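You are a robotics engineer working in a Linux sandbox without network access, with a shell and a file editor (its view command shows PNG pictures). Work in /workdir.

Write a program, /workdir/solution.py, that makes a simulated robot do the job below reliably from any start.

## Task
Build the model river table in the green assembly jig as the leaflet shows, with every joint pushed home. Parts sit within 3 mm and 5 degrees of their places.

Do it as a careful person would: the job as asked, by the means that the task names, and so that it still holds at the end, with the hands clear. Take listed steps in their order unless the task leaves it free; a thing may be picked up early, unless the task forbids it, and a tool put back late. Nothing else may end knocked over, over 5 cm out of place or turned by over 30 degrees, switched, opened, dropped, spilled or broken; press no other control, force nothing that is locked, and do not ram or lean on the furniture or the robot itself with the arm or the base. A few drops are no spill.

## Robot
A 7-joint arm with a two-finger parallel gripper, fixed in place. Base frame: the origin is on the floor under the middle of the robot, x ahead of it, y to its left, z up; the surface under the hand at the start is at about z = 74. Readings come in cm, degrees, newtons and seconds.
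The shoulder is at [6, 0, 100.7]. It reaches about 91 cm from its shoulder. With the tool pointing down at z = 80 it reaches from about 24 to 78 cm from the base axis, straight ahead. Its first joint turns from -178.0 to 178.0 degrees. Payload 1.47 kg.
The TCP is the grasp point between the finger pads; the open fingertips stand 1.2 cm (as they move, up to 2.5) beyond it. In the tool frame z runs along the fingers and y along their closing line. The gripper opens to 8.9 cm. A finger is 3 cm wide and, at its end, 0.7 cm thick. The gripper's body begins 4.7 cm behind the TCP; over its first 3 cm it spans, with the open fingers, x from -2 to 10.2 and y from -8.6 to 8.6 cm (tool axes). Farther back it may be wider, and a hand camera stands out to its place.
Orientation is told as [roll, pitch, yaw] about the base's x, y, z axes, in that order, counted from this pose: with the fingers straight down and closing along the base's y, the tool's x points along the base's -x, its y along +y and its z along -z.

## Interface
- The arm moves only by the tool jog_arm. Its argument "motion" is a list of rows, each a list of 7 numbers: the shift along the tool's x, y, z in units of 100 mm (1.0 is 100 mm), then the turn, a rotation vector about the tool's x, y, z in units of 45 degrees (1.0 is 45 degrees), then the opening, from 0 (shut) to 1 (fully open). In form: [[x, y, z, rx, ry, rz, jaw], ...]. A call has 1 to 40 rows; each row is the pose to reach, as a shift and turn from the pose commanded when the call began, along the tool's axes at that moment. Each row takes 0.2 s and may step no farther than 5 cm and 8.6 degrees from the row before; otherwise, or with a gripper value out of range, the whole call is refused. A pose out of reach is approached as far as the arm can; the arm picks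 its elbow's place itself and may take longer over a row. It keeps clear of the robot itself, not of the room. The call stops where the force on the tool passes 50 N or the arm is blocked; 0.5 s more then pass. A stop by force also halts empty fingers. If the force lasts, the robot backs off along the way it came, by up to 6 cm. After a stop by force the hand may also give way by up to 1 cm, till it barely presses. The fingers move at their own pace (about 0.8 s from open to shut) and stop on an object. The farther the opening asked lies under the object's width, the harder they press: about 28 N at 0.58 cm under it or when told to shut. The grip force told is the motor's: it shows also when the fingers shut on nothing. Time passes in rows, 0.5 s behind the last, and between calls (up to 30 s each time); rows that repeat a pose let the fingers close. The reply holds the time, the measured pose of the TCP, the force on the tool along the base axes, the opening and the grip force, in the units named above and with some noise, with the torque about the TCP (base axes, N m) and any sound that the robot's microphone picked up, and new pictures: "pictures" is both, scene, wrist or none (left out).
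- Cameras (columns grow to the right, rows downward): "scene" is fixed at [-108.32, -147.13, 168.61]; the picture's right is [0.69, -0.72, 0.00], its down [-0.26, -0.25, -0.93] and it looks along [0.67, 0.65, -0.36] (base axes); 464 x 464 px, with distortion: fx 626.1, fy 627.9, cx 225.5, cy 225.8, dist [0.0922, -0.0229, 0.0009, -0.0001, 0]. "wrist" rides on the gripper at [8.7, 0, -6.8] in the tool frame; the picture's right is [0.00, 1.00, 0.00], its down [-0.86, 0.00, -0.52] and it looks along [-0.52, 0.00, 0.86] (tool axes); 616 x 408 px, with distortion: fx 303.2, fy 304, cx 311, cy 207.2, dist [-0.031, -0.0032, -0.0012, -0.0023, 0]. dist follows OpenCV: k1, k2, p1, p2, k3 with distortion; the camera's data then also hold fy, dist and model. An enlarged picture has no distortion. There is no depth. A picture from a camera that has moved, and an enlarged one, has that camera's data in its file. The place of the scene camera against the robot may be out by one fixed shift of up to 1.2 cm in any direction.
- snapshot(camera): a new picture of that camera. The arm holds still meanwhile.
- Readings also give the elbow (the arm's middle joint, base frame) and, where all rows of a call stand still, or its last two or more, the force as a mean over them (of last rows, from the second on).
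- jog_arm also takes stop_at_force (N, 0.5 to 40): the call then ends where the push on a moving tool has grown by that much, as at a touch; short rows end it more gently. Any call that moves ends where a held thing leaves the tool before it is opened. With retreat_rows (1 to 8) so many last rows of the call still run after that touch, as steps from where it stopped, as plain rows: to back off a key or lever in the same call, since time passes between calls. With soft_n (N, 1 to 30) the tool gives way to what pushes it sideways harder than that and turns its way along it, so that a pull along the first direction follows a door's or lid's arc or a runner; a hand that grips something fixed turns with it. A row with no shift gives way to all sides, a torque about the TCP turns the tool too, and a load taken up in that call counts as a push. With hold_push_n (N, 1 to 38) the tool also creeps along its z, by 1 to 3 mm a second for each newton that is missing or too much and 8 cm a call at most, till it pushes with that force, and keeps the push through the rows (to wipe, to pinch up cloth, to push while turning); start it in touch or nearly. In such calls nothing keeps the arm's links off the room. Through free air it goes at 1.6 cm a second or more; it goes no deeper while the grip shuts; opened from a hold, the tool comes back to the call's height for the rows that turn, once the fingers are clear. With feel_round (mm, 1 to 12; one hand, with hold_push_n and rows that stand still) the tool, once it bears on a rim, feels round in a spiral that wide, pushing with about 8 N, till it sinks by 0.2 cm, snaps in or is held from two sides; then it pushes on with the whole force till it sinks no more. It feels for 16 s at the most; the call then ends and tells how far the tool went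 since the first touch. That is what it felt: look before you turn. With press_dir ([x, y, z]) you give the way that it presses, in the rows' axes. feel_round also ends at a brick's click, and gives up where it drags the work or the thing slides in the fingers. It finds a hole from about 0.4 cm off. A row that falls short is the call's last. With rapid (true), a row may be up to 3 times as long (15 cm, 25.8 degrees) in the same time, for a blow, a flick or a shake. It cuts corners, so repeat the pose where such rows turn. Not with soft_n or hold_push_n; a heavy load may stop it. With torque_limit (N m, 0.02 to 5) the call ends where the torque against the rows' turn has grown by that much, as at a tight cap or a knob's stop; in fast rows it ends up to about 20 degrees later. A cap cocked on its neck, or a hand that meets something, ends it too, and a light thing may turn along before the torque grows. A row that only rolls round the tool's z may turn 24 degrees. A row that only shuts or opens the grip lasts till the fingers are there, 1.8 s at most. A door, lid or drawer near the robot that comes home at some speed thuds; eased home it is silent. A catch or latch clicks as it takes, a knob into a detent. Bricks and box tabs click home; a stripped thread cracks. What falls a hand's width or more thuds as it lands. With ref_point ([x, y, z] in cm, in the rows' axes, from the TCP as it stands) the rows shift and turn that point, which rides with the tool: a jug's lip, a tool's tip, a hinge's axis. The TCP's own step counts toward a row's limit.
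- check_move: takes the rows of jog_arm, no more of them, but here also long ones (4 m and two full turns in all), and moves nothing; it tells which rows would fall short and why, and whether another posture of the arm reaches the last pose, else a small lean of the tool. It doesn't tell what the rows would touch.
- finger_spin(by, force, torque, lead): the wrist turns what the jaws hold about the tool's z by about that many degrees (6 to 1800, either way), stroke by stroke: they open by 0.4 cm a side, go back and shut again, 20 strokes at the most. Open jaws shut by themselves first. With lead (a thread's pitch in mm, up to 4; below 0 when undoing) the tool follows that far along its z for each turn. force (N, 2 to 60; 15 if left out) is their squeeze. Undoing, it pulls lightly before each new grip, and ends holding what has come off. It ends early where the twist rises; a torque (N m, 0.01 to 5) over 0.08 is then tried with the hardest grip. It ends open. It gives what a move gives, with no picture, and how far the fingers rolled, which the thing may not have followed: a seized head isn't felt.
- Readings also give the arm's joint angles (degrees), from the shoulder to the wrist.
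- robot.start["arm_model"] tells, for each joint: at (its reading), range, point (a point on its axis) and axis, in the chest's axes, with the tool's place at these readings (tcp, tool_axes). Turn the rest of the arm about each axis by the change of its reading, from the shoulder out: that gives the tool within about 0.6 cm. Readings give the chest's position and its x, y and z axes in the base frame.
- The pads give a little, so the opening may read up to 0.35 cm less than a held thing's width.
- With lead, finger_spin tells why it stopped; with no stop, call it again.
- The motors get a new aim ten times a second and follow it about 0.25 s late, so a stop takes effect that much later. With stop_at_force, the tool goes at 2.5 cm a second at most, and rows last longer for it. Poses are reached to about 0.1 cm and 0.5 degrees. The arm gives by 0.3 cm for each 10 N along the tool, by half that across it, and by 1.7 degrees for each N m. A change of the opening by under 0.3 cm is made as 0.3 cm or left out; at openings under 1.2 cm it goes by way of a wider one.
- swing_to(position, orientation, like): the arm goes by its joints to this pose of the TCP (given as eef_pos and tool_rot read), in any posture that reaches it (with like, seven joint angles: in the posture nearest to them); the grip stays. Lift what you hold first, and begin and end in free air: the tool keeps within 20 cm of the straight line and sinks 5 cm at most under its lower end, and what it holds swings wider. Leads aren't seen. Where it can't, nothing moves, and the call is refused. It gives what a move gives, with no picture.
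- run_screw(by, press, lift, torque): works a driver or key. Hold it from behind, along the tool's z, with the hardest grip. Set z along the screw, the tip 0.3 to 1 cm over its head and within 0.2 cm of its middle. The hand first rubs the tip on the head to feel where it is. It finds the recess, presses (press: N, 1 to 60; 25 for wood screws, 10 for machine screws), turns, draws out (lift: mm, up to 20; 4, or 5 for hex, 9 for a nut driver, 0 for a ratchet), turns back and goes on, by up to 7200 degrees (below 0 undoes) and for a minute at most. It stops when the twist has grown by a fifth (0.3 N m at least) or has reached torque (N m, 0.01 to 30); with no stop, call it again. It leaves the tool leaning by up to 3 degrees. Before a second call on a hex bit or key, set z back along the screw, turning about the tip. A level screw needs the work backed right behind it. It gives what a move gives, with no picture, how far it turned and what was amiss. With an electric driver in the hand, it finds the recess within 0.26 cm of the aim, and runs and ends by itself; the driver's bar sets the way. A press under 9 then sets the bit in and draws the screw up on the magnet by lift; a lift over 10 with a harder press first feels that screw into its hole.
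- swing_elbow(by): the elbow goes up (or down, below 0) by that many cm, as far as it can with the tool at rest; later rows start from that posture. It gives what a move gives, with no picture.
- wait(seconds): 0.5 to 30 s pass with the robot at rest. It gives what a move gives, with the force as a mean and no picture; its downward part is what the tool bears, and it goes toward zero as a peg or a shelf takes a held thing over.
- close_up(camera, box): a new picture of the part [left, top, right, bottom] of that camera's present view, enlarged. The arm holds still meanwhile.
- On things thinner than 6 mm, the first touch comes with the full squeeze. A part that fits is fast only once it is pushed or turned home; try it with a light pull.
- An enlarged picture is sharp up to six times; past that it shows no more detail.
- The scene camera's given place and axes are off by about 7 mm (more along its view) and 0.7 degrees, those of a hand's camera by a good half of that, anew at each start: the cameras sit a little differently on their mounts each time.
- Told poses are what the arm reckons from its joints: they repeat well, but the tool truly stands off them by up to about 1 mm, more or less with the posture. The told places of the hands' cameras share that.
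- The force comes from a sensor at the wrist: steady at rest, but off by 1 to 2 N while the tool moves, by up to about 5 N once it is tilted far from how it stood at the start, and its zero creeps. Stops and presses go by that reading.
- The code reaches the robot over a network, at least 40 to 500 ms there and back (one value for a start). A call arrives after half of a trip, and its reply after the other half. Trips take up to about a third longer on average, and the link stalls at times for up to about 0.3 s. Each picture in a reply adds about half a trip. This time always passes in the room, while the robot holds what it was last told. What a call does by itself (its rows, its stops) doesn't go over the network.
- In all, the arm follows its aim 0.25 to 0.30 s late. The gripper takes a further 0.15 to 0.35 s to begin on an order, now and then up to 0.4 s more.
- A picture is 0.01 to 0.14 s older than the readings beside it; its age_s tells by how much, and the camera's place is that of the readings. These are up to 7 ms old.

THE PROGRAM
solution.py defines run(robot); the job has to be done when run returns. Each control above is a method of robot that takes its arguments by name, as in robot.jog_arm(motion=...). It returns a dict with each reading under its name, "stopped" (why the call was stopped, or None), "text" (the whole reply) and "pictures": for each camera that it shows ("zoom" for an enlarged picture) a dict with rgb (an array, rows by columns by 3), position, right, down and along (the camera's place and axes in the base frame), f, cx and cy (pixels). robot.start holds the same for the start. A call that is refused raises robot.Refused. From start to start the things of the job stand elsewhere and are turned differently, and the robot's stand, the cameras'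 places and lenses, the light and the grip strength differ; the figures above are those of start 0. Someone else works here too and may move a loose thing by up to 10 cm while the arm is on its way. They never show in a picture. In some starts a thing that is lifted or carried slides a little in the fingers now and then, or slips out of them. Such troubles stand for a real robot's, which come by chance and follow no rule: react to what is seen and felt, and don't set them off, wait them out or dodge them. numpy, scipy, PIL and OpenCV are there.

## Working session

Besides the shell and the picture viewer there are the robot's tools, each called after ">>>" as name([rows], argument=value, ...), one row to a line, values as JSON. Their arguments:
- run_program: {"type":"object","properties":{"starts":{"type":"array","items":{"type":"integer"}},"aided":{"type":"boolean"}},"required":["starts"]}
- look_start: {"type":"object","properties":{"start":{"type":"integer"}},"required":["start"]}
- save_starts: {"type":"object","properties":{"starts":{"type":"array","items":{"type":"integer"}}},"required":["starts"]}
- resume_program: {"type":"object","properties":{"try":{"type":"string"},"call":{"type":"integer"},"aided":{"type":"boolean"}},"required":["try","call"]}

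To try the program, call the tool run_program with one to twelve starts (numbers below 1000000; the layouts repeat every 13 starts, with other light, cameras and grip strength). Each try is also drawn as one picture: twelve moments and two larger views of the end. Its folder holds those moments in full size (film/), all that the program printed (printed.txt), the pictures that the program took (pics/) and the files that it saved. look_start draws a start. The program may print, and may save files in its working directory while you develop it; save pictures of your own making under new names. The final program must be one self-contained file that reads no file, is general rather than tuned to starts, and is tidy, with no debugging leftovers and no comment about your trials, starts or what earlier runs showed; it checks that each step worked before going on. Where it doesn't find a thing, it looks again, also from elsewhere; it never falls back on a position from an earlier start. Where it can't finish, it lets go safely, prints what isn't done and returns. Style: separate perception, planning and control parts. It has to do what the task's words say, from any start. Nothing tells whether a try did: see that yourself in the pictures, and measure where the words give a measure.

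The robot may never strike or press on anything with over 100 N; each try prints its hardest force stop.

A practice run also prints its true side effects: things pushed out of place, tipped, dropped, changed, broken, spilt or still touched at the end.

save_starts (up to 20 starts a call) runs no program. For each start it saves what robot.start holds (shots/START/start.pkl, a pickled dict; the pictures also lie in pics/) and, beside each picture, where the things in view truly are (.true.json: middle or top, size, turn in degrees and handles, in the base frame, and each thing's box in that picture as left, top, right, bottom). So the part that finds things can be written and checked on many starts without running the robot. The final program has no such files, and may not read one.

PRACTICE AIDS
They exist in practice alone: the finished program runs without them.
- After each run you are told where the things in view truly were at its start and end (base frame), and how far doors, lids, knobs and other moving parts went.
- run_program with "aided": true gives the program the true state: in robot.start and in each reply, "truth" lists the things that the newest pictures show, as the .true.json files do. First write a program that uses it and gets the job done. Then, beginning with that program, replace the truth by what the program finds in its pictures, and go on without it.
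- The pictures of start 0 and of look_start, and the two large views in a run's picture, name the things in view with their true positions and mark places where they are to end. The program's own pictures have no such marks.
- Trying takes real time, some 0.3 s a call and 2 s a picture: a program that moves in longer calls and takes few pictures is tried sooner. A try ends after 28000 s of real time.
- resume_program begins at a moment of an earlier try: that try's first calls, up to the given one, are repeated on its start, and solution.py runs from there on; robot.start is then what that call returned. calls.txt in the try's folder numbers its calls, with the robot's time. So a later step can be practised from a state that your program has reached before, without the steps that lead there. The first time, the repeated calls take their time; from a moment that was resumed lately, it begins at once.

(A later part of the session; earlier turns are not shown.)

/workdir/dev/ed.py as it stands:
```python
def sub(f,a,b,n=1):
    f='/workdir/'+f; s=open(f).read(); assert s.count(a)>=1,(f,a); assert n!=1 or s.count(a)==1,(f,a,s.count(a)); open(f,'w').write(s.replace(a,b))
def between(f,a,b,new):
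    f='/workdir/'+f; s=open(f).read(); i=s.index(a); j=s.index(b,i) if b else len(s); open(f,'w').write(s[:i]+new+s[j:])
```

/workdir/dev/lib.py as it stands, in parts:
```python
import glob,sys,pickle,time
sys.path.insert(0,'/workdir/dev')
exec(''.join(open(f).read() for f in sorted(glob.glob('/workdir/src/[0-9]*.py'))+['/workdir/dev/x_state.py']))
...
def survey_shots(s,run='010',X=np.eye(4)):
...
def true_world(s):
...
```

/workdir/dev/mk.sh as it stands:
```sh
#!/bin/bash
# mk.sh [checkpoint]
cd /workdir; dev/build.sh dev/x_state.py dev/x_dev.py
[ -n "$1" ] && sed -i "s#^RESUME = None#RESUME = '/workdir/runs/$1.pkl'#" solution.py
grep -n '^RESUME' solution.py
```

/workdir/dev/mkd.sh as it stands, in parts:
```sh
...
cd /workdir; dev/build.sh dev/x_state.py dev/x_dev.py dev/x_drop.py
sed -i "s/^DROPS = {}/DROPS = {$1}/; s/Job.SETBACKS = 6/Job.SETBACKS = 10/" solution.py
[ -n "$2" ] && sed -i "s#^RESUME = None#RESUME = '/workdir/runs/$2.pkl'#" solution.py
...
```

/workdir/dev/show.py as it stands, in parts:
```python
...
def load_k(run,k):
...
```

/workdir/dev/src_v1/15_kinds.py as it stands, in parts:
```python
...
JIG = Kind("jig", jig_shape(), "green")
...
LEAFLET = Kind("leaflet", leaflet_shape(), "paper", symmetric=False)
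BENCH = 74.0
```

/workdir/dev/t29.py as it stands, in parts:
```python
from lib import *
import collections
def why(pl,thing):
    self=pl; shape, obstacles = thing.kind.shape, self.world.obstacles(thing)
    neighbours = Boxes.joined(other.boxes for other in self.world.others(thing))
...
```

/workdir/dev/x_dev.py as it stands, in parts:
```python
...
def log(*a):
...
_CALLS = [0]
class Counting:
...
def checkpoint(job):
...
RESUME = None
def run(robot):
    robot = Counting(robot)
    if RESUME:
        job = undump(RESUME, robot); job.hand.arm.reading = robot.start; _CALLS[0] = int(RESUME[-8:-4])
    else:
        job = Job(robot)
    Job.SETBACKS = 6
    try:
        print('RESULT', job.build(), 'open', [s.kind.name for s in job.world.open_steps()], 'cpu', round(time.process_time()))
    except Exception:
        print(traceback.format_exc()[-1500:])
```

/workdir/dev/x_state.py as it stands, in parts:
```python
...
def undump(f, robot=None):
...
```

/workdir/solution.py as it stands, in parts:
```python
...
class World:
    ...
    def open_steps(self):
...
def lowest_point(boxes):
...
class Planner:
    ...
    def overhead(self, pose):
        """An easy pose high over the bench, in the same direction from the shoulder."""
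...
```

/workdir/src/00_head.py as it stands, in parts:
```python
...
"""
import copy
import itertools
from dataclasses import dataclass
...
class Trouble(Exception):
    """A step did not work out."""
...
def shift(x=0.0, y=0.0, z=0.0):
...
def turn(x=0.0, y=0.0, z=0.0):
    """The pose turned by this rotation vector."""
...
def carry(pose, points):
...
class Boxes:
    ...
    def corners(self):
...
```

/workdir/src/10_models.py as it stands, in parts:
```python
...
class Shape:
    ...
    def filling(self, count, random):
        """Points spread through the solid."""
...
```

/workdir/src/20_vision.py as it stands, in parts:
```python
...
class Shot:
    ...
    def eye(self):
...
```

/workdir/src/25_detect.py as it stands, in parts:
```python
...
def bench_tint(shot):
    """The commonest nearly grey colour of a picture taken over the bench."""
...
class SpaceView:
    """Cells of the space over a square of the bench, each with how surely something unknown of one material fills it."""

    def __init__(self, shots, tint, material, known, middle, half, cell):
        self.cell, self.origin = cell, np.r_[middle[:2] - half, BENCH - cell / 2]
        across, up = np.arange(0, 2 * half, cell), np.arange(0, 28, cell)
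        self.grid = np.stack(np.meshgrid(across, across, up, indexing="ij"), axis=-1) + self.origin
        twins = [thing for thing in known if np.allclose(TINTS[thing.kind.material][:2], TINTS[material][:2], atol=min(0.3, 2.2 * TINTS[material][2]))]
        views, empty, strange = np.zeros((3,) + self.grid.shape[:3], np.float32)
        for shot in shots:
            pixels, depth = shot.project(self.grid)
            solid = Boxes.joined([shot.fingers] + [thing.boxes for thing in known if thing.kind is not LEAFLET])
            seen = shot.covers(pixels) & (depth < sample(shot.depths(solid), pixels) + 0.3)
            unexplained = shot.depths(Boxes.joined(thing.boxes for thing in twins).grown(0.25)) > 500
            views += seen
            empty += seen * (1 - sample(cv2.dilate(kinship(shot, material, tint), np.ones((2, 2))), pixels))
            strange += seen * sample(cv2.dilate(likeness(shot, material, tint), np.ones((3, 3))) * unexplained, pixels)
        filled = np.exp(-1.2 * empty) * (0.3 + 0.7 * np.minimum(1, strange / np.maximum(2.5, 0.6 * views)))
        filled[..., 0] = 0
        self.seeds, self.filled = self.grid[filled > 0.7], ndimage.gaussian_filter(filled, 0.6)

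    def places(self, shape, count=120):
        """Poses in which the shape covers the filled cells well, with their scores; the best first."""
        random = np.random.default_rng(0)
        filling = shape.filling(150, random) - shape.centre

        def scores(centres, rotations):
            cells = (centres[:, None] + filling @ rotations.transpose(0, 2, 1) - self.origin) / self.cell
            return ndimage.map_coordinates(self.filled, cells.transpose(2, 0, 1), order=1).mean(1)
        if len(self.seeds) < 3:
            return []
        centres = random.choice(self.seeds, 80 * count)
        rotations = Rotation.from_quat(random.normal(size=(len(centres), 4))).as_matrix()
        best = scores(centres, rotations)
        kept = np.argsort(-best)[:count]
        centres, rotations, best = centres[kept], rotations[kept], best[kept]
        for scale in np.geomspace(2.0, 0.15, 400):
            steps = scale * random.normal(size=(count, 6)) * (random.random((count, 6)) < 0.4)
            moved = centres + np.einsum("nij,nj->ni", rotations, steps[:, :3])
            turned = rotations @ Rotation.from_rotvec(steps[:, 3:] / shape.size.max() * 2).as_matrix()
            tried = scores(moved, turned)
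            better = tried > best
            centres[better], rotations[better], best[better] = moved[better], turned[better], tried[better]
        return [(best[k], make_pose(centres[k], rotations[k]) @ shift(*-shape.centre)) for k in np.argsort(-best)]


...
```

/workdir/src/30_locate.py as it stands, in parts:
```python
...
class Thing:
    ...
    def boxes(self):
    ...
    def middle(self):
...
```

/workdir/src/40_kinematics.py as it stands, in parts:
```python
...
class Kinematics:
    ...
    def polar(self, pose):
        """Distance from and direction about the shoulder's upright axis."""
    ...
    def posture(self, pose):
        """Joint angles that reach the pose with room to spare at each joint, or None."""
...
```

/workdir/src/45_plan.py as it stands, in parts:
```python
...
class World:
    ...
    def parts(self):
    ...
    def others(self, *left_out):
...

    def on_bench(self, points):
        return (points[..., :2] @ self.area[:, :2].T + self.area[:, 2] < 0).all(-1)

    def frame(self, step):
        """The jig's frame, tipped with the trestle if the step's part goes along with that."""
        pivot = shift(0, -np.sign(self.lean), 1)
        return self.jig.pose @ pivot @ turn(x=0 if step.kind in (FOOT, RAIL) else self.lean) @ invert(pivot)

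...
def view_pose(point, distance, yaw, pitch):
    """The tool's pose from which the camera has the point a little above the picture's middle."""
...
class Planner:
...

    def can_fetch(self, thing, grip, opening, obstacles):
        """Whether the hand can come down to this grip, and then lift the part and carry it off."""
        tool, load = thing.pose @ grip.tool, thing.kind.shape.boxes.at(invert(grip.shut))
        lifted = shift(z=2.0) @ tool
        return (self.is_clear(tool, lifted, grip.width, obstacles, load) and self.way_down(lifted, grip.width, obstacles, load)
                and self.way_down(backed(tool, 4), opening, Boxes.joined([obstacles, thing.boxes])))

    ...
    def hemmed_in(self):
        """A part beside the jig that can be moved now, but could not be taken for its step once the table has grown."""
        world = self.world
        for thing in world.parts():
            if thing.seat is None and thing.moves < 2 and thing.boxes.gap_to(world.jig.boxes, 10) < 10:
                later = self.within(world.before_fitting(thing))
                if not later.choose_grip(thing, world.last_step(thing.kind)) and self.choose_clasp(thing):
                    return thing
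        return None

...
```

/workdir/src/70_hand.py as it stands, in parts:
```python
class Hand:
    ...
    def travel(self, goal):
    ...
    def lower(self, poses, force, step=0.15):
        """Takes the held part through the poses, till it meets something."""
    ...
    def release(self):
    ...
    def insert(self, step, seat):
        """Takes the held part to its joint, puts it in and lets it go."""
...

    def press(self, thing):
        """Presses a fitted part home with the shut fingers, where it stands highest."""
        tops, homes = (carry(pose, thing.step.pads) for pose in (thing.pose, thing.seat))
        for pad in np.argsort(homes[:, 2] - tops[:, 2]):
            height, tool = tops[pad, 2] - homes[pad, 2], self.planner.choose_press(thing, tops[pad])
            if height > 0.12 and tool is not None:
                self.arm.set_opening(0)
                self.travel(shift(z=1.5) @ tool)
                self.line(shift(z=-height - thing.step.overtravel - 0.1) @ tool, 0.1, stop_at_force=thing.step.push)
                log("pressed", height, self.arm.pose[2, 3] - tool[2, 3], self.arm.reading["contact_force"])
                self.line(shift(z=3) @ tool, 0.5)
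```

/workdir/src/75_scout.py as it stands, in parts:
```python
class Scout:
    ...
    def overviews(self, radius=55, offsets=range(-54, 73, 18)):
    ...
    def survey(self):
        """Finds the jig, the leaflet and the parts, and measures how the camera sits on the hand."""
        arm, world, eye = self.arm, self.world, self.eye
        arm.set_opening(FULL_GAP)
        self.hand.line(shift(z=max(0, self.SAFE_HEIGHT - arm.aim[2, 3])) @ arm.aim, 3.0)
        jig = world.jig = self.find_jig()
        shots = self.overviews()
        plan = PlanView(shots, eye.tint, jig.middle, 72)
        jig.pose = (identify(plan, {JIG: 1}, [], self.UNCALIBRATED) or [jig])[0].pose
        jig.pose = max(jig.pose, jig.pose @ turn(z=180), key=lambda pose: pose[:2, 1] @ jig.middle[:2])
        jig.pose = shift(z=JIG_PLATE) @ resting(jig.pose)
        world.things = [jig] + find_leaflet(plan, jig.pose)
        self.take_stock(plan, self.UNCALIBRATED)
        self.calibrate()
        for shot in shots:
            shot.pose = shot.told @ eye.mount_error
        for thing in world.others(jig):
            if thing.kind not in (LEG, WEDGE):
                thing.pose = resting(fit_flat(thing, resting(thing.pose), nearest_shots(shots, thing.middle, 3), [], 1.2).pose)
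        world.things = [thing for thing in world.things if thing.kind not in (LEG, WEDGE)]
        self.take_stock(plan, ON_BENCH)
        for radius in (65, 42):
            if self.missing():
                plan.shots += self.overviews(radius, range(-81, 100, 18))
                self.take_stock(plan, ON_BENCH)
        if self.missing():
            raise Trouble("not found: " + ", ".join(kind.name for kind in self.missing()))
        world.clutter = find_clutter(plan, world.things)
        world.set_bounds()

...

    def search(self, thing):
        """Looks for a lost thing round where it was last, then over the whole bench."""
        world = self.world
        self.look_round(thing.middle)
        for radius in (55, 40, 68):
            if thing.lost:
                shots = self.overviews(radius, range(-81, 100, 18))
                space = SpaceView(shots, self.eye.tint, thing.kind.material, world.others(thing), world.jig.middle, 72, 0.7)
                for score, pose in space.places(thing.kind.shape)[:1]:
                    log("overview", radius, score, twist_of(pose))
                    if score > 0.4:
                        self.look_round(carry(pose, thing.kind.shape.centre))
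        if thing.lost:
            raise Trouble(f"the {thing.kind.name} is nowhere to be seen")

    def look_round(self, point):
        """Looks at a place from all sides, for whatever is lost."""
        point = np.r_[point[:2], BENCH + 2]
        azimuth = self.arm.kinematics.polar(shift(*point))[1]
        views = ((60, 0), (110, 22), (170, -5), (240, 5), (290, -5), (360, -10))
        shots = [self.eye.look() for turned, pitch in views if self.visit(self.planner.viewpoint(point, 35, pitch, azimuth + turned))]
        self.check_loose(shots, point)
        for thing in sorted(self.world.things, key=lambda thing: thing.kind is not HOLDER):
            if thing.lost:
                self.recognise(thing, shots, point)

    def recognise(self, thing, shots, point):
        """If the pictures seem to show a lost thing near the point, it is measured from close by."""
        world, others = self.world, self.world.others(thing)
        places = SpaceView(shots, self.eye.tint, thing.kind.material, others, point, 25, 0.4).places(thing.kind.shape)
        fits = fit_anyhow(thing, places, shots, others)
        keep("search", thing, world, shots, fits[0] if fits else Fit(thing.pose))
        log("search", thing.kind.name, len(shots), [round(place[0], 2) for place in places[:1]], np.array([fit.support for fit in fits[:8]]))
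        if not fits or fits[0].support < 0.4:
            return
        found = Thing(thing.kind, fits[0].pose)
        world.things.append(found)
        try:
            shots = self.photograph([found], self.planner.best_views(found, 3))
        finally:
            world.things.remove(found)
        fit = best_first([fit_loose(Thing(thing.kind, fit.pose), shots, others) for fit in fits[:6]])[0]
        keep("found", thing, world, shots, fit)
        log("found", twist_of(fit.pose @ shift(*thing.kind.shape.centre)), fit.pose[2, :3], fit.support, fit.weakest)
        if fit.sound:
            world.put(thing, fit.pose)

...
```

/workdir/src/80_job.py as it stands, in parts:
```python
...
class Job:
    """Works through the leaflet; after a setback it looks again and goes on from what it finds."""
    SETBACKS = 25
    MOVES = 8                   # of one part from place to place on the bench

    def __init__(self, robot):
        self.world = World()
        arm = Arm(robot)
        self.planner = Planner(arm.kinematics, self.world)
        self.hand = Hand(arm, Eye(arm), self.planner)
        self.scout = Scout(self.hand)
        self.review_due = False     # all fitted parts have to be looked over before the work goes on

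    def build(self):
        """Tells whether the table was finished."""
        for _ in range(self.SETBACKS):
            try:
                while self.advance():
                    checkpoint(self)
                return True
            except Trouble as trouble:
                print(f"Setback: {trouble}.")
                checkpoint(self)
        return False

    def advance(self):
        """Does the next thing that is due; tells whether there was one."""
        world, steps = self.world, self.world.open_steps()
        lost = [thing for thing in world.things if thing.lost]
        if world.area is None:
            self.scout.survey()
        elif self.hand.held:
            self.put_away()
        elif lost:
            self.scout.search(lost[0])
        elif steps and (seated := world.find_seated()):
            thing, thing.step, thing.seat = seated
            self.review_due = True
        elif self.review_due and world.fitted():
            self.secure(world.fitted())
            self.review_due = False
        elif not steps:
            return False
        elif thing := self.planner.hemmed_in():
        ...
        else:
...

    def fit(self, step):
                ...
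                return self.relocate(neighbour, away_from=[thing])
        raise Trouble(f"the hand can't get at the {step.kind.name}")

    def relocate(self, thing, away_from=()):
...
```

```bash
cd /workdir && cat > /tmp/e4.py <<'EOF'
import sys; sys.path.insert(0,'/workdir/dev')
from ed import *
sub('src/75_scout.py','''        for radius in (65, 42):''','''        for radius in (60, 42):''')
between('src/75_scout.py','    def search(self','    def look_round(self','''    def search(self, thing):
        """Looks for a lost thing round where it was last, then over the whole bench."""
        world, tried = self.world, []
        self.look_round(thing.middle)
        for radius in (58, 42):
            if not thing.lost:
                return
            shots = self.overviews(radius, range(-81, 100, 18))
            space = SpaceView(shots, self.eye.tint, thing.kind.material, world.others(thing), world.near_bench, world.jig.middle, 72, 0.7)
            for _ in range(3):
                places = space.places(thing.kind.shape)
                if thing.lost and places and places[0][0] > 0.35:
                    point = carry(places[0][1], thing.kind.shape.centre)
                    log("overview", radius, places[0][0], point)
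                    space.clear(point, 6)
                    self.look_round(point)
        if thing.lost:
            raise Trouble(f"the {thing.kind.name} is nowhere to be seen")

''')
sub('src/75_scout.py','''        world, tried = self.world, []
''','''        world = self.world
''')
sub('src/75_scout.py','''SpaceView(shots, self.eye.tint, thing.kind.material, others, point, 25, 0.4)''','''SpaceView(shots, self.eye.tint, thing.kind.material, others, world.near_bench, point, 25, 0.4)''')
sub('src/25_detect.py','''material, known, middle, half, cell):''','''material, known, possible, middle, half, cell):''')
sub('src/25_detect.py','''        filled = np.exp(-1.2 * empty) * (0.3 + 0.7 * np.minimum(1, strange / np.maximum(2.5, 0.6 * views)))
        filled[..., 0] = 0
        self.seeds, self.filled = self.grid[filled > 0.7], ndimage.gaussian_filter(filled, 0.6)
''','''        self.filled = np.exp(-1.2 * empty) * (0.3 + 0.7 * np.minimum(1, strange / np.maximum(2.5, 0.6 * views)))
        self.filled *= possible(self.grid) & (self.grid[..., 2] > BENCH)

    def clear(self, point, radius):
        self.filled *= np.linalg.norm(self.grid - point, axis=-1) > radius
''')
sub('src/25_detect.py','''        filling = shape.filling(150, random) - shape.centre
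''','''        filling = shape.filling(150, random) - shape.centre
        seeds, filled = self.grid[self.filled > 0.7], ndimage.gaussian_filter(self.filled, 0.6)
''')
sub('src/25_detect.py','''ndimage.map_coordinates(self.filled, cells''','''ndimage.map_coordinates(filled, cells''')
sub('src/25_detect.py','''        if len(self.seeds) < 3:
            return []
        centres = random.choice(self.seeds, 80 * count)''','''        if len(seeds) < 3:
            return []
        centres = random.choice(seeds, 80 * count)''')
sub('src/45_plan.py','''    def on_bench(self, points):
        return (points[..., :2] @ self.area[:, :2].T + self.area[:, 2] < 0).all(-1)
''','''    def on_bench(self, points, margin=0.0):
        return (points[..., :2] @ self.area[:, :2].T + self.area[:, 2] < margin).all(-1)

    def near_bench(self, points):
        """Where a lost thing may be: not far from the others, and high up only near the jig."""
        high = (points[..., 2] > BENCH + 14) & (np.linalg.norm(points[..., :2] - self.jig.middle[:2], axis=-1) > 25)
        return self.on_bench(points, 12) & ~high
''')
EOF
python3 /tmp/e4.py; cd dev; python3 - <<'EOF'
from show import *
j=undump('/workdir/runs/028_start7/c2133.pkl'); arm=j.hand.arm; tint=j.hand.eye.tint
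w=j.world; k=arm.kinematics; az=k.polar(w.jig.pose)[1]
for radius in (58,60,62):
    point = carry(shift(*k.shoulder[:2], BENCH) @ turn(z=az), (radius, -10, 0))
    print(radius,k.posture(view_pose(point, 51, az - 90, 15)))
for kk in (24,27):
    d=load_k('028_start7',kk); t=d['thing']; sh=d['shots']; oth=d['world'].others(t)
    pt=t.middle if kk==24 else np.array([71,44,76.])
    sp=SpaceView(sh,tint,t.kind.material,oth,w.near_bench,np.r_[pt[:2],76],25,0.4); pl=sp.places(t.kind.shape)
    print([(round(s,2),carry(p,t.kind.shape.centre)) for s,p in pl[:2]])
print(ConvexHull(np.concatenate([t.boxes.corners() for t in w.things])[:,:2]).points[ConvexHull(np.concatenate([t.boxes.corners() for t in w.things])[:,:2]).vertices])
print([ (t.kind.name,t.middle) for t in w.things if t.kind in (LEAFLET,JIG)])
EOF
python3 show.py 028_start7 3 24 -w
```

```text
58 None
60 None
62 None
[(np.float32(0.54), array([71.008,  5.274, 77.478])), (np.float32(0.54), array([71.027,  5.306, 77.5  ]))]
[(np.float32(0.84), array([90.281, 33.057, 82.541])), (np.float32(0.84), array([90.274, 33.009, 82.587]))]
[[ 63.69   38.04 ]
 [ 33.786  35.639]
 [ 31.037  27.599]
 [ 30.565  23.204]
 [ 28.26   -3.143]
 [ 28.298  -7.791]
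 [ 29.967 -25.452]
 [ 30.801 -30.024]
 [ 35.843 -48.376]
 [ 40.59  -54.481]
 [ 54.16  -55.384]
 [ 64.041 -45.883]
 [ 87.55  -17.761]
 [ 87.268  24.238]]
[('jig', array([50.794, -6.688, 74.701])), ('leaflet', array([74.96 ,  3.155, 87.25 ]))]
```

View /workdir/dev/a.png

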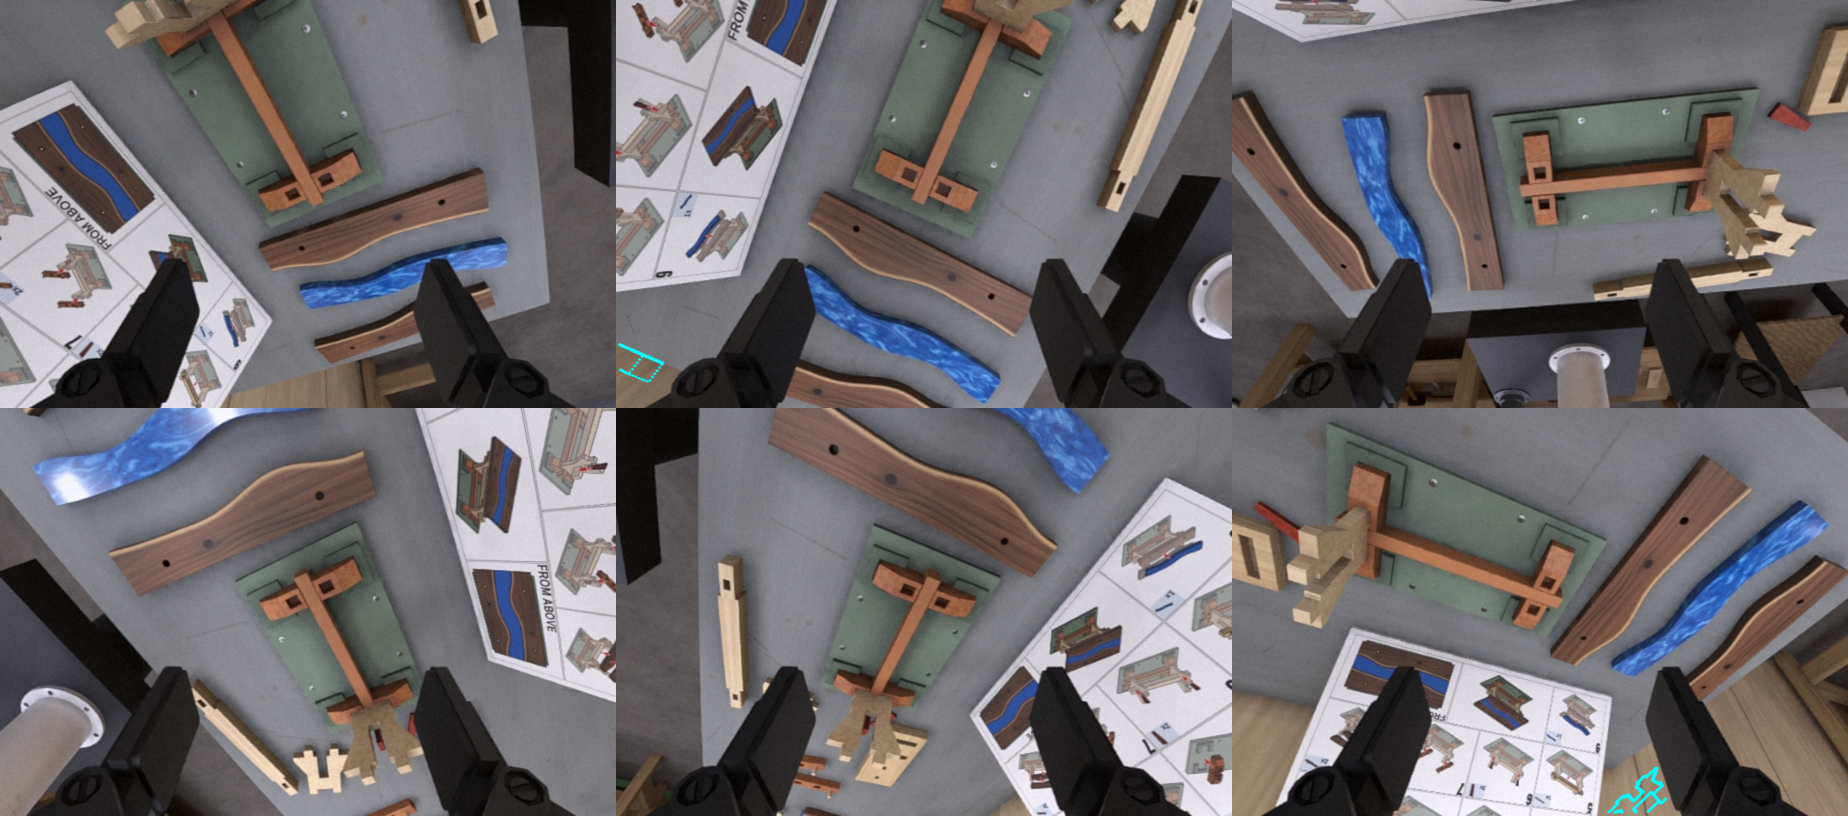

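```bash
cd /workdir && cat > /tmp/e5.py <<'EOF'
import sys; sys.path.insert(0,'/workdir/dev')
from ed import *
sub('src/75_scout.py','''        for radius in (60, 42):''','''        for radius in (53, 42):''')
sub('src/75_scout.py','''        for radius in (58, 42):''','''        for radius in (55, 42):''')
between('src/45_plan.py','    def near_bench(self','    def frame(self','')
sub('src/45_plan.py','''    def can_fetch(self, thing''','''    def worth_searching(self, points):
        """Where a lost thing may be and can be reached: not far from the others, and high up only near the jig."""
        high = (points[..., 2] > BENCH + 12) & (np.linalg.norm(points[..., :2] - self.world.jig.middle[:2], axis=-1) > 20)
        return self.world.on_bench(points, 8) & (np.linalg.norm(points[..., :2] - self.kinematics.shoulder[:2], axis=-1) < 74) & ~high

    def can_fetch(self, thing''')
s=open('/workdir/src/75_scout.py').read().replace('world.near_bench','self.planner.worth_searching'); open('/workdir/src/75_scout.py','w').write(s)
EOF
python3 /tmp/e5.py; cd dev; python3 - <<'EOF'
from show import *
j=undump('/workdir/runs/028_start7/c2133.pkl'); arm=j.hand.arm; tint=j.hand.eye.tint
w=j.world; k=arm.kinematics; az=k.polar(w.jig.pose)[1]
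for kk in (24,27):
    d=load_k('028_start7',kk); t=d['thing']; sh=d['shots']; oth=d['world'].others(t)
    pt=t.middle if kk==24 else np.array([71,44,76.])
    sp=SpaceView(sh,tint,t.kind.material,oth,j.planner.worth_searching,np.r_[pt[:2],76],25,0.4); pl=sp.places(t.kind.shape)
    print([(round(s,2),carry(p,t.kind.shape.centre)) for s,p in pl[:2]])
# whole-bench test with survey shots: drop each part from the known world and look for it
for s in (7,3,10):
    w,pl=true_world(s); shots=survey_shots(s)[0]; tint=bench_tint(shots[0])
    for t in w.parts():
        t0=time.time()
        sp=SpaceView(shots,tint,t.kind.material,w.others(t),pl.worth_searching,w.jig.middle,72,0.7); out=[]
        for i in range(3):
            p=sp.places(t.kind.shape)
            if not p: break
            m=carry(p[0][1],t.kind.shape.centre); out.append((round(float(p[0][0]),2),round(float(np.linalg.norm(m-t.middle)),1))); sp.clear(m,6)
            if out[-1][1]<6: break
        print(s,t.kind.name,out,round(time.time()-t0))
EOF
```

```text
[(np.float32(0.54), array([71.028,  5.292, 77.478])), (np.float32(0.54), array([71.027,  5.279, 77.491]))]
[(np.float32(0.35), array([63.923, 42.428, 80.724])), (np.float32(0.35), array([63.33 , 42.45 , 80.707]))]
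7 foot rail [(0.79, 0.4)] 12
7 walnut half [(0.94, 2.8)] 12
7 walnut half [(0.9, 1.5)] 11
7 bearer [(0.84, 1.3)] 12
7 bearer [(0.87, 1.5)] 12
7 foot [(0.89, 0.8)] 13
7 stretcher [(0.84, 0.6)] 13
7 foot [(0.86, 0.7)] 13
7 river [(0.84, 0.9)] 9
7 leg [(0.47, 72.3), (0.44, 35.2), (0.39, 4.6)] 14
7 leg [(0.47, 77.4), (0.44, 40.0), (0.38, 3.7)] 14
7 wedge [(0.67, 1.2)] 11
7 wedge [(0.75, 0.8)] 11
3 walnut half [(0.93, 2.9)] 12
3 foot rail [(0.8, 0.3)] 13
3 bearer [(0.9, 0.9)] 13
3 walnut half [(0.92, 1.9)] 12
3 bearer [(0.6, 16.6), (0.39, 37.4), (0.39, 49.1)] 14
3 foot [(0.89, 0.7)] 13
3 stretcher [(0.84, 0.6)] 14
3 river [(0.84, 1.0)] 8
3 foot [(0.86, 0.6)] 12
3 leg [(0.52, 25.9), (0.39, 1.3)] 14
3 leg [(0.52, 30.2), (0.41, 1.7)] 13
3 wedge [(0.69, 1.6)] 10
3 wedge [(0.68, 1.7)] 10
10 walnut half [(0.96, 2.9)] 12
10 foot rail [(0.88, 1.0)] 13
10 walnut half [(0.86, 3.3)] 12
10 bearer [(0.61, 16.5), (0.45, 7.0), (0.44, 50.6)] 14
10 foot [(0.92, 0.8)] 13
10 foot [(0.92, 0.6)] 13
10 bearer [(0.61, 22.9), (0.44, 35.8), (0.39, 24.4)] 14
10 stretcher [(0.88, 0.8)] 14
10 river [(0.87, 2.8)] 9
10 leg [(0.53, 29.2), (0.38, 1.6)] 13
10 leg [(0.53, 33.2), (0.39, 1.7)] 13
10 wedge [(0.67, 1.2)] 11
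10 wedge [(0.76, 1.3)] 11
```

```bash
cd /workdir && cat dev/build.sh && cat > /tmp/e6.py <<'EOF'
import sys; sys.path.insert(0,'/workdir/dev')
from ed import *
sub('src/80_job.py','''    SETBACKS = 25
''','''    SETBACKS = 10               # without getting any further
''')
between('src/80_job.py','    def build(self','    def advance(self','''    def build(self):
        """Tells whether the table was finished."""
        setbacks = collections.Counter()
        while max(setbacks.values(), default=0) < self.SETBACKS:
            try:
                if not self.advance():
                    return True
                checkpoint(self)
            except Exception as error:
                setbacks[len(self.world.open_steps())] += 1
                print(f"Setback: {error}.")
                isinstance(error, Trouble) or log(traceback.format_exc()[-1500:])
                checkpoint(self)
        return False

    def wind_up(self):
        """Sets down whatever is still held, and takes the hand clear of the bench."""
        hand = self.hand
        for action in (self.put_away, hand.set_down_here, hand.park):
            try:
                if hand.held or action == hand.park:
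                    action()
            except Exception as error:
                print(f"Setback: {error}.")

''')
sub('src/80_job.py','''    SETBACKS = 10               # without getting any further
''','''    SETBACKS = 10               # at one step
''')
sub('src/80_job.py','''        raise Trouble(f"the hand can't get at the {step.kind.name}")
''','''        parts[0].lost = True
        raise Trouble(f"the hand can't get at the {step.kind.name}")
''')
sub('src/00_head.py','import copy\n','import collections\nimport copy\n')
sub('src/70_hand.py','''    def press(self, thing):''','''    def set_down_here(self):
        """Lowers the held part till something bears it, and lets it go."""
        self.lower([shift(z=BENCH - 0.2 - lowest_point(self.held.boxes)) @ self.held.pose], 4, 0.3)
        self.release()

    def park(self):
        self.travel(self.planner.overhead(self.arm.aim))

    def press(self, thing):''')
open('/workdir/src/90_run.py','w').write('''def run(robot):
    job = Job(robot)
    finished = job.build()
    job.wind_up()
    if finished:
        print("The table is built, and every part was seen in its seat.")
    else:
        print("Not done:", ", ".join(f"fitting a {step.kind.name}" for step in job.world.open_steps()) or "the last check")
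''')
s=open('/workdir/dev/x_dev.py').read()
s=s[:s.index('def run(robot):')]+'''_run, _Job = run, Job
def run(robot):
    global Job
    robot = Counting(robot)
    if RESUME:
        job = undump(RESUME, robot); job.hand.arm.reading = robot.start; _CALLS[0] = int(RESUME[-8:-4])
        Job = lambda robot: job
    _Job.SETBACKS = 4
    _run(robot)
    print('cpu', round(time.process_time()))
'''
open('/workdir/dev/x_dev.py','w').write(s)
EOF
python3 /tmp/e6.py; sed -i 's/Job.SETBACKS = 6\/Job.SETBACKS = 10/Job.SETBACKS = 4\/Job.SETBACKS = 5/' dev/mkd.sh; cat dev/mkd.sh; dev/mk.sh; python3 -c "
import importlib.util,time
t=time.time(); s=importlib.util.spec_from_file_location('solution','/workdir/solution.py'); m=importlib.util.module_from_spec(s); import sys; sys.modules['solution']=m; s.loader.exec_module(m); print(time.time()-t)"; grep -n "Job\b" solution.py
```

```text
#!/bin/bash
cd /workdir; cat src/[0-9]*.py $@ > solution.py; python3 -c "import ast;ast.parse(open('solution.py').read())"; wc -l solution.py
#!/bin/bash
# mkd.sh DROPS [checkpoint]
cd /workdir; dev/build.sh dev/x_state.py dev/x_dev.py dev/x_drop.py
sed -i "s/^DROPS = {}/DROPS = {$1}/; s/Job.SETBACKS = 4/Job.SETBACKS = 5/" solution.py
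[ -n "$2" ] && sed -i "s#^RESUME = None#RESUME = '/workdir/runs/$2.pkl'#" solution.py
grep -n '^RESUME\|^DROPS' solution.py
2385 solution.py
2375:RESUME = None
1.018836498260498
2195:class Job:
2317:    job = Job(robot)
2376:_run, _Job = run, Job
2378:    global Job
2382:        Job = lambda robot: job
2383:    _Job.SETBACKS = 4
```

```bash
cd /workdir && python3 - <<'EOF'
import sys; sys.path.insert(0,'/workdir/dev')
from ed import *
sub('dev/x_dev.py','''        Job = lambda robot: job
''','''        def Job(robot):
            global Job
            Job = _Job
            return job
''')
EOF
dev/mk.sh
```

```text
2388 solution.py
2375:RESUME = None
```

>>> run_program(starts=[12,4])

```text
start 12: the program ran to its end; ended at 1524 s after 1055 calls; force stops 0; side effects: none; picture: runs/029_start12/film.png
truly, at the start (base frame, cm): table foot middle [43.4, -23.1, 75.3], turned 94.0 degrees; table leg middle [59.4, -17.3, 80.5], turned -93.0 degrees; tusk wedge middle [58.8, -27.5, 77.4], turned -93.0 degrees; top bearer middle [35.2, -33.9, 75.6], turned 162.0 degrees; walnut top half middle [46.7, 23.2, 74.8], turned 9.0 degrees; table foot middle [71.4, -39.0, 75.3], turned -22.0 degrees; table leg middle [59.1, -22.2, 80.5], turned -93.0 degrees; tusk wedge middle [58.6, -31.9, 77.4], turned -93.0 degrees; top bearer middle [51.0, -43.2, 75.6], turned 24.0 degrees; walnut top half middle [41.6, 43.6, 74.8], turned -3.0 degrees; foot rail middle [40.6, 3.2, 75.0], turned -95.0 degrees; slotted stretcher middle [30.9, 0.4, 75.1], turned 72.0 degrees; resin river middle [47.3, 33.6, 74.8], turned 3.0 degrees; slotted block middle [59.0, -24.7, 75.0], turned -93.0 degrees
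truly, at the end (base frame, cm): table foot middle [50.8, -6.3, 76.2], turned -90.0 degrees; table leg middle [50.8, -6.3, 81.9], turned -90.0 degrees; tusk wedge middle [50.8, -7.4, 82.2], turned 90.0 degrees; top bearer middle [50.9, -6.3, 87.6], turned -90.0 degrees; walnut top half middle [55.1, 3.2, 88.4], turned -90.0 degrees; table foot middle [50.8, 12.8, 76.2], turned 90.0 degrees; table leg middle [50.9, 12.7, 81.9], turned 90.0 degrees; tusk wedge middle [50.9, 13.9, 82.1], turned -90.0 degrees; top bearer middle [50.9, 12.7, 87.6], turned 91.0 degrees; walnut top half middle [46.6, 3.2, 88.4], turned 90.0 degrees; foot rail middle [50.8, 3.2, 76.4], turned 90.0 degrees; slotted stretcher middle [50.8, 3.2, 81.6], turned -90.0 degrees; resin river middle [50.9, 3.1, 88.4], turned 90.0 degrees
-0.01  0.   -0.09  0.06  0.07] 0.93 0.88
hover (0.1, 0) [-0.03 -0.06 -0.06 -0.02  0.18  0.16]
down -0.01 [ 0.02 -0.06  0.04 -0.12  0.18  0.22] [-1.2, -0.4, 0.4]
lean 0.0 [ 0. -0.] [0.61 0.46 0.2  0.09 0.05]
[k83] inspect walnut half [ 0.04  0.04 -0.03  1.07  0.08 -0.04] 0.65 0.45 562.25 0.01
[k84] inspect bearer [ 0.01  0.07 -0.05  0.01  1.27  0.32] 0.7 0.43 82.8 0.02
[k85] inspect bearer [ 0.01  0.09 -0.04  0.12 -0.54  0.43] 0.7 0.38 101.4 0.01
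[c911]
==== step 12 river t 1287.3
[k86] sight river [ 0.09 -0.04 -0.03  0.   -0.01 -0.01] 0.87 0.77
at grip river 0.0 5.86 True [-0.07 -0.03 -0.02  0.    0.01 -0.17] 0.88 0.59 [ 0.08 -0.02 -0.02  0.34  0.33  0.1 ]
shut 4.28 4.26 28.1 [-0.1, -0.4, -0.3]
[k87] hold [-0.03 -0.03 -0.   -0.01  0.02  0.  ] 0.8 0.6
[k88] hold [-0.03 -0.    0.   -0.03  0.03  0.03] 0.89 0.76
hover (0, 0) [-0.   -0.04  0.07  0.04  0.01  0.28]
down 0.0 [ 0.02 -0.06  0.    0.14  0.03  0.28] [-0.4, -0.5, -2.1]
[k89] inspect river [ 0.1   0.05 -0.07 -0.68  0.23 -0.18] 0.78 0.56 100.25 0.02
[c966]
[k90] inspect foot [ 0.   -0.01 -0.03 -0.27  0.05  0.39] 0.83 0.77 76.4 0.02
[k91] inspect foot [-0.05  0.03 -0.02  0.29 -0.04  0.27] 0.8 0.75 101.8 0.01
[k92] inspect foot rail [-0.    0.03  0.01  0.54  0.07  0.05] 0.85 0.53 73.0 0.01
doubt leg [ 0.04 -0.   -0.   -0.13 -0.06  1.13] 0.69 0.61 13.2 [0.06 0.07 0.15 1.14 0.96 0.63]
[k93] inspect leg [ 0.01  0.05  0.01 -0.01 -0.31  0.07] 0.7 0.5 127.0 0.01
doubt leg [-0.08 -0.    0.01  0.21 -0.01 -0.01] 0.72 0.42 17.6 [0.06 0.06 0.15 1.04 0.95 0.38]
[k94] inspect leg [-0.04  0.04 -0.1   0.   -0.13 -0.28] 0.77 0.54 110.2 0.02
[k95] inspect stretcher [-0.    0.03 -0.01 -0.17 -0.04 -0.03] 0.98 0.79 18.0 0.03
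doubt wedge [ 0.03 -0.05 -0.01 -1.85  1.99  0.03] 0.0 0.0 0.0 [0.15 0.15 0.15 1.5  1.5  1.5 ]
[k96] inspect wedge [-0.11 -0.   -0.04 -1.12 -1.48  2.47] 0.74 0.55 26.5 0.02
doubt wedge [0.   0.04 0.02 0.69 1.11 0.43] 0.0 0.0 0.0 [0.15 0.15 0.15 1.5  1.5  1.5 ]
[k97] inspect wedge [ 0.09  0.02 -0.14  0.63  1.02  0.06] 0.67 0.44 24.7 0.03
[k98] inspect bearer [0.01 0.06 0.03 0.28 0.91 0.72] 0.62 0.43 55.4 0.05
[k99] inspect bearer [ 0.01  0.07 -0.01  0.57 -0.    0.53] 0.66 0.47 39.0 0.02
[k100] inspect walnut half [-0.01  0.04 -0.02 -0.39 -0.    0.09] 0.83 0.57 242.5 0.01
[k101] inspect walnut half [ 0.05  0.06 -0.04 -0.01  0.12 -0.05] 0.77 0.53 289.0 0.01
[k102] inspect river [-0.01  0.04 -0.06  0.3  -0.01  0.1 ] 0.92 0.75 110.75 0.04
[c1052]
The table is built, and every part was seen in its seat.
cpu 187

start 4: the program ran to its end; ended at 1895 s after 1135 calls; force stops 0; side effects: none; picture: runs/029_start4/film.png
truly, at the start (base frame, cm): table foot middle [56.3, 17.3, 75.3], turned -58.0 degrees; table leg middle [66.7, 26.0, 80.5], turned -43.0 degrees; tusk wedge middle [74.2, 19.0, 77.4], turned -43.0 degrees; top bearer middle [60.3, 40.5, 75.6], turned -126.0 degrees; walnut top half middle [30.3, 55.2, 74.8], turned 46.0 degrees; table foot middle [62.9, 10.7, 75.3], turned -17.0 degrees; table leg middle [70.3, 22.6, 80.5], turned -43.0 degrees; tusk wedge middle [77.4, 16.0, 77.4], turned -43.0 degrees; top bearer middle [82.7, 4.8, 75.6], turned -174.0 degrees; walnut top half middle [27.2, 81.4, 74.8], turned -128.0 degrees; foot rail middle [35.4, 28.0, 75.0], turned -47.0 degrees; slotted stretcher middle [31.9, 25.3, 75.1], turned -44.0 degrees; resin river middle [21.7, 60.3, 74.8], turned 43.0 degrees; leaflet middle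 [70.6, 55.3, 87.3], turned -41.0 degrees
truly, at the end (base frame, cm): table foot middle [54.6, 31.5, 76.2], turned 135.0 degrees; table leg middle [54.6, 31.5, 81.9], turned -45.0 degrees; tusk wedge middle [55.4, 30.7, 82.3], turned 135.0 degrees; top bearer middle [54.6, 31.5, 87.6], turned 135.0 degrees; walnut top half middle [30.3, 55.2, 74.8], turned 46.0 degrees; table foot middle [41.0, 44.9, 76.2], turned 135.0 degrees; table leg middle [41.0, 44.9, 81.9], turned 135.0 degrees; tusk wedge middle [40.2, 45.8, 82.2], turned -45.0 degrees; top bearer middle [41.0, 45.0, 87.6], turned -45.0 degrees; walnut top half middle [27.2, 81.4, 74.8], turned -128.0 degrees; foot rail middle [47.8, 38.2, 76.4], turned -45.0 degrees; slotted stretcher middle [47.8, 38.2, 81.6], turned -45.0 degrees; resin river middle [21.7, 60.3, 74.8], turned 43.0 degrees
[k70] hold [-0.    0.01 -0.04  0.07 -0.07 -0.15] 0.7 0.57
[k71] hold [ 0.    0.   -0.01  0.01 -0.03  0.02] 0.7 0.51
hover (0, 0) [-0.02  0.04 -0.04  0.01  0.02 -0.02]
down 0.0 [-0.02 -0.01  0.2   0.01 -0.08 -0.02] [-1.1, -0.4, 3.8]
spread [ -9.59   0.02  11.11  -0.06  -0.07 -90.26] [-0.6, 0.4, 0.5]
[k72] inspect bearer [-0.08  0.02  0.   -0.03 -0.86  0.23] 0.81 0.76 378.0 0.01
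[c849]
[k73] inspect foot [ 0.09  0.03 -0.07 -0.2  -0.05  0.23] 0.7 0.54 60.2 0.04
[k74] inspect foot [-0.03 -0.01 -0.06 -0.05  0.04 -0.09] 0.8 0.54 62.6 0.04
doubt foot rail [-0.03 -0.04 -0.02 -0.31 -0.03  0.04] 0.85 0.62 105.8 [0.08 0.01 0.01 0.32 0.11 0.06]
[k75] inspect foot rail [ 0.02  0.03 -0.01  0.32 -0.14  0.01] 0.82 0.65 282.8 0.01
[k76] inspect leg [ 0.04  0.04 -0.01 -0.   -0.33 -0.05] 0.78 0.69 113.4 0.02
[k77] inspect leg [-0.03  0.01 -0.02  0.13 -0.05  0.02] 0.75 0.63 100.8 0.02
[k78] inspect stretcher [ 0.01  0.02 -0.01  0.03 -0.01 -0.07] 0.77 0.55 162.6 0.04
doubt wedge [ 0.01 -0.05 -0.08  0.11  0.19  1.94] 0.89 0.63 11.6 [0.06 0.04 0.03 0.96 1.23 1.34]
[k79] inspect wedge [-0.15  0.11 -0.02  0.82 -1.33  1.66] 0.63 0.59 38.9 0.03
[k80] inspect wedge [ 0.01  0.03 -0.1  -0.49  0.72  0.02] 0.8 0.68 14.2 0.06
[k81] inspect bearer [ 0.05  0.05 -0.02  0.03  0.27  0.17] 0.65 0.52 411.2 0.01
[k82] inspect bearer [-0.07  0.02 -0.03  0.02 -0.28  0.26] 0.69 0.52 396.4 0.01
[c905]
Setback: the hand can't get at the walnut half.
[c905]
loose river 0.85 0.74 576.5 0.17
loose walnut half 0.29 0.03 849.0 0.46
[k83] search walnut half 6 [np.float32(0.95)] [0.8  0.8  0.56 0.56 0.43 0.43 0.39 0.38]
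[k84] found [30.34 55.14 74.78 -0.04 -0.16 46.17] [ 0. -0.  1.] 0.64 0.51
[k85] search walnut half 6 [np.float32(0.3)] [0.15 0.13 0.05 0.  ]
[c962]
loose walnut half 0.82 0.59 850.25 0.07
loose river 0.85 0.78 583.75 0.01
[k86] search walnut half 6 [np.float32(0.3)] [0.15 0.44 0.04 0.52]
Setback: the robot refused a call: it found no way there; nothing moved.
[c1016]
loose walnut half 0.8 0.6 849.5 0.01
loose river 0.84 0.77 583.5 0.02
[k87] search walnut half 6 [np.float32(0.28)] [0.17 0.22 0.07 0.07 0.05 0.22]
Setback: the robot refused a call: it found no way there; nothing moved.
[c1072]
loose walnut half 0.8 0.61 849.5 0.02
loose river 0.84 0.78 583.25 0.02
[k88] search walnut half 6 [np.float32(0.26)] [0.16 0.13 0.13 0.13 0.09]
Setback: the robot refused a call: it found no way there; nothing moved.
[c1128]
Not done: fitting a walnut half, fitting a walnut half, fitting a river
cpu 284
```

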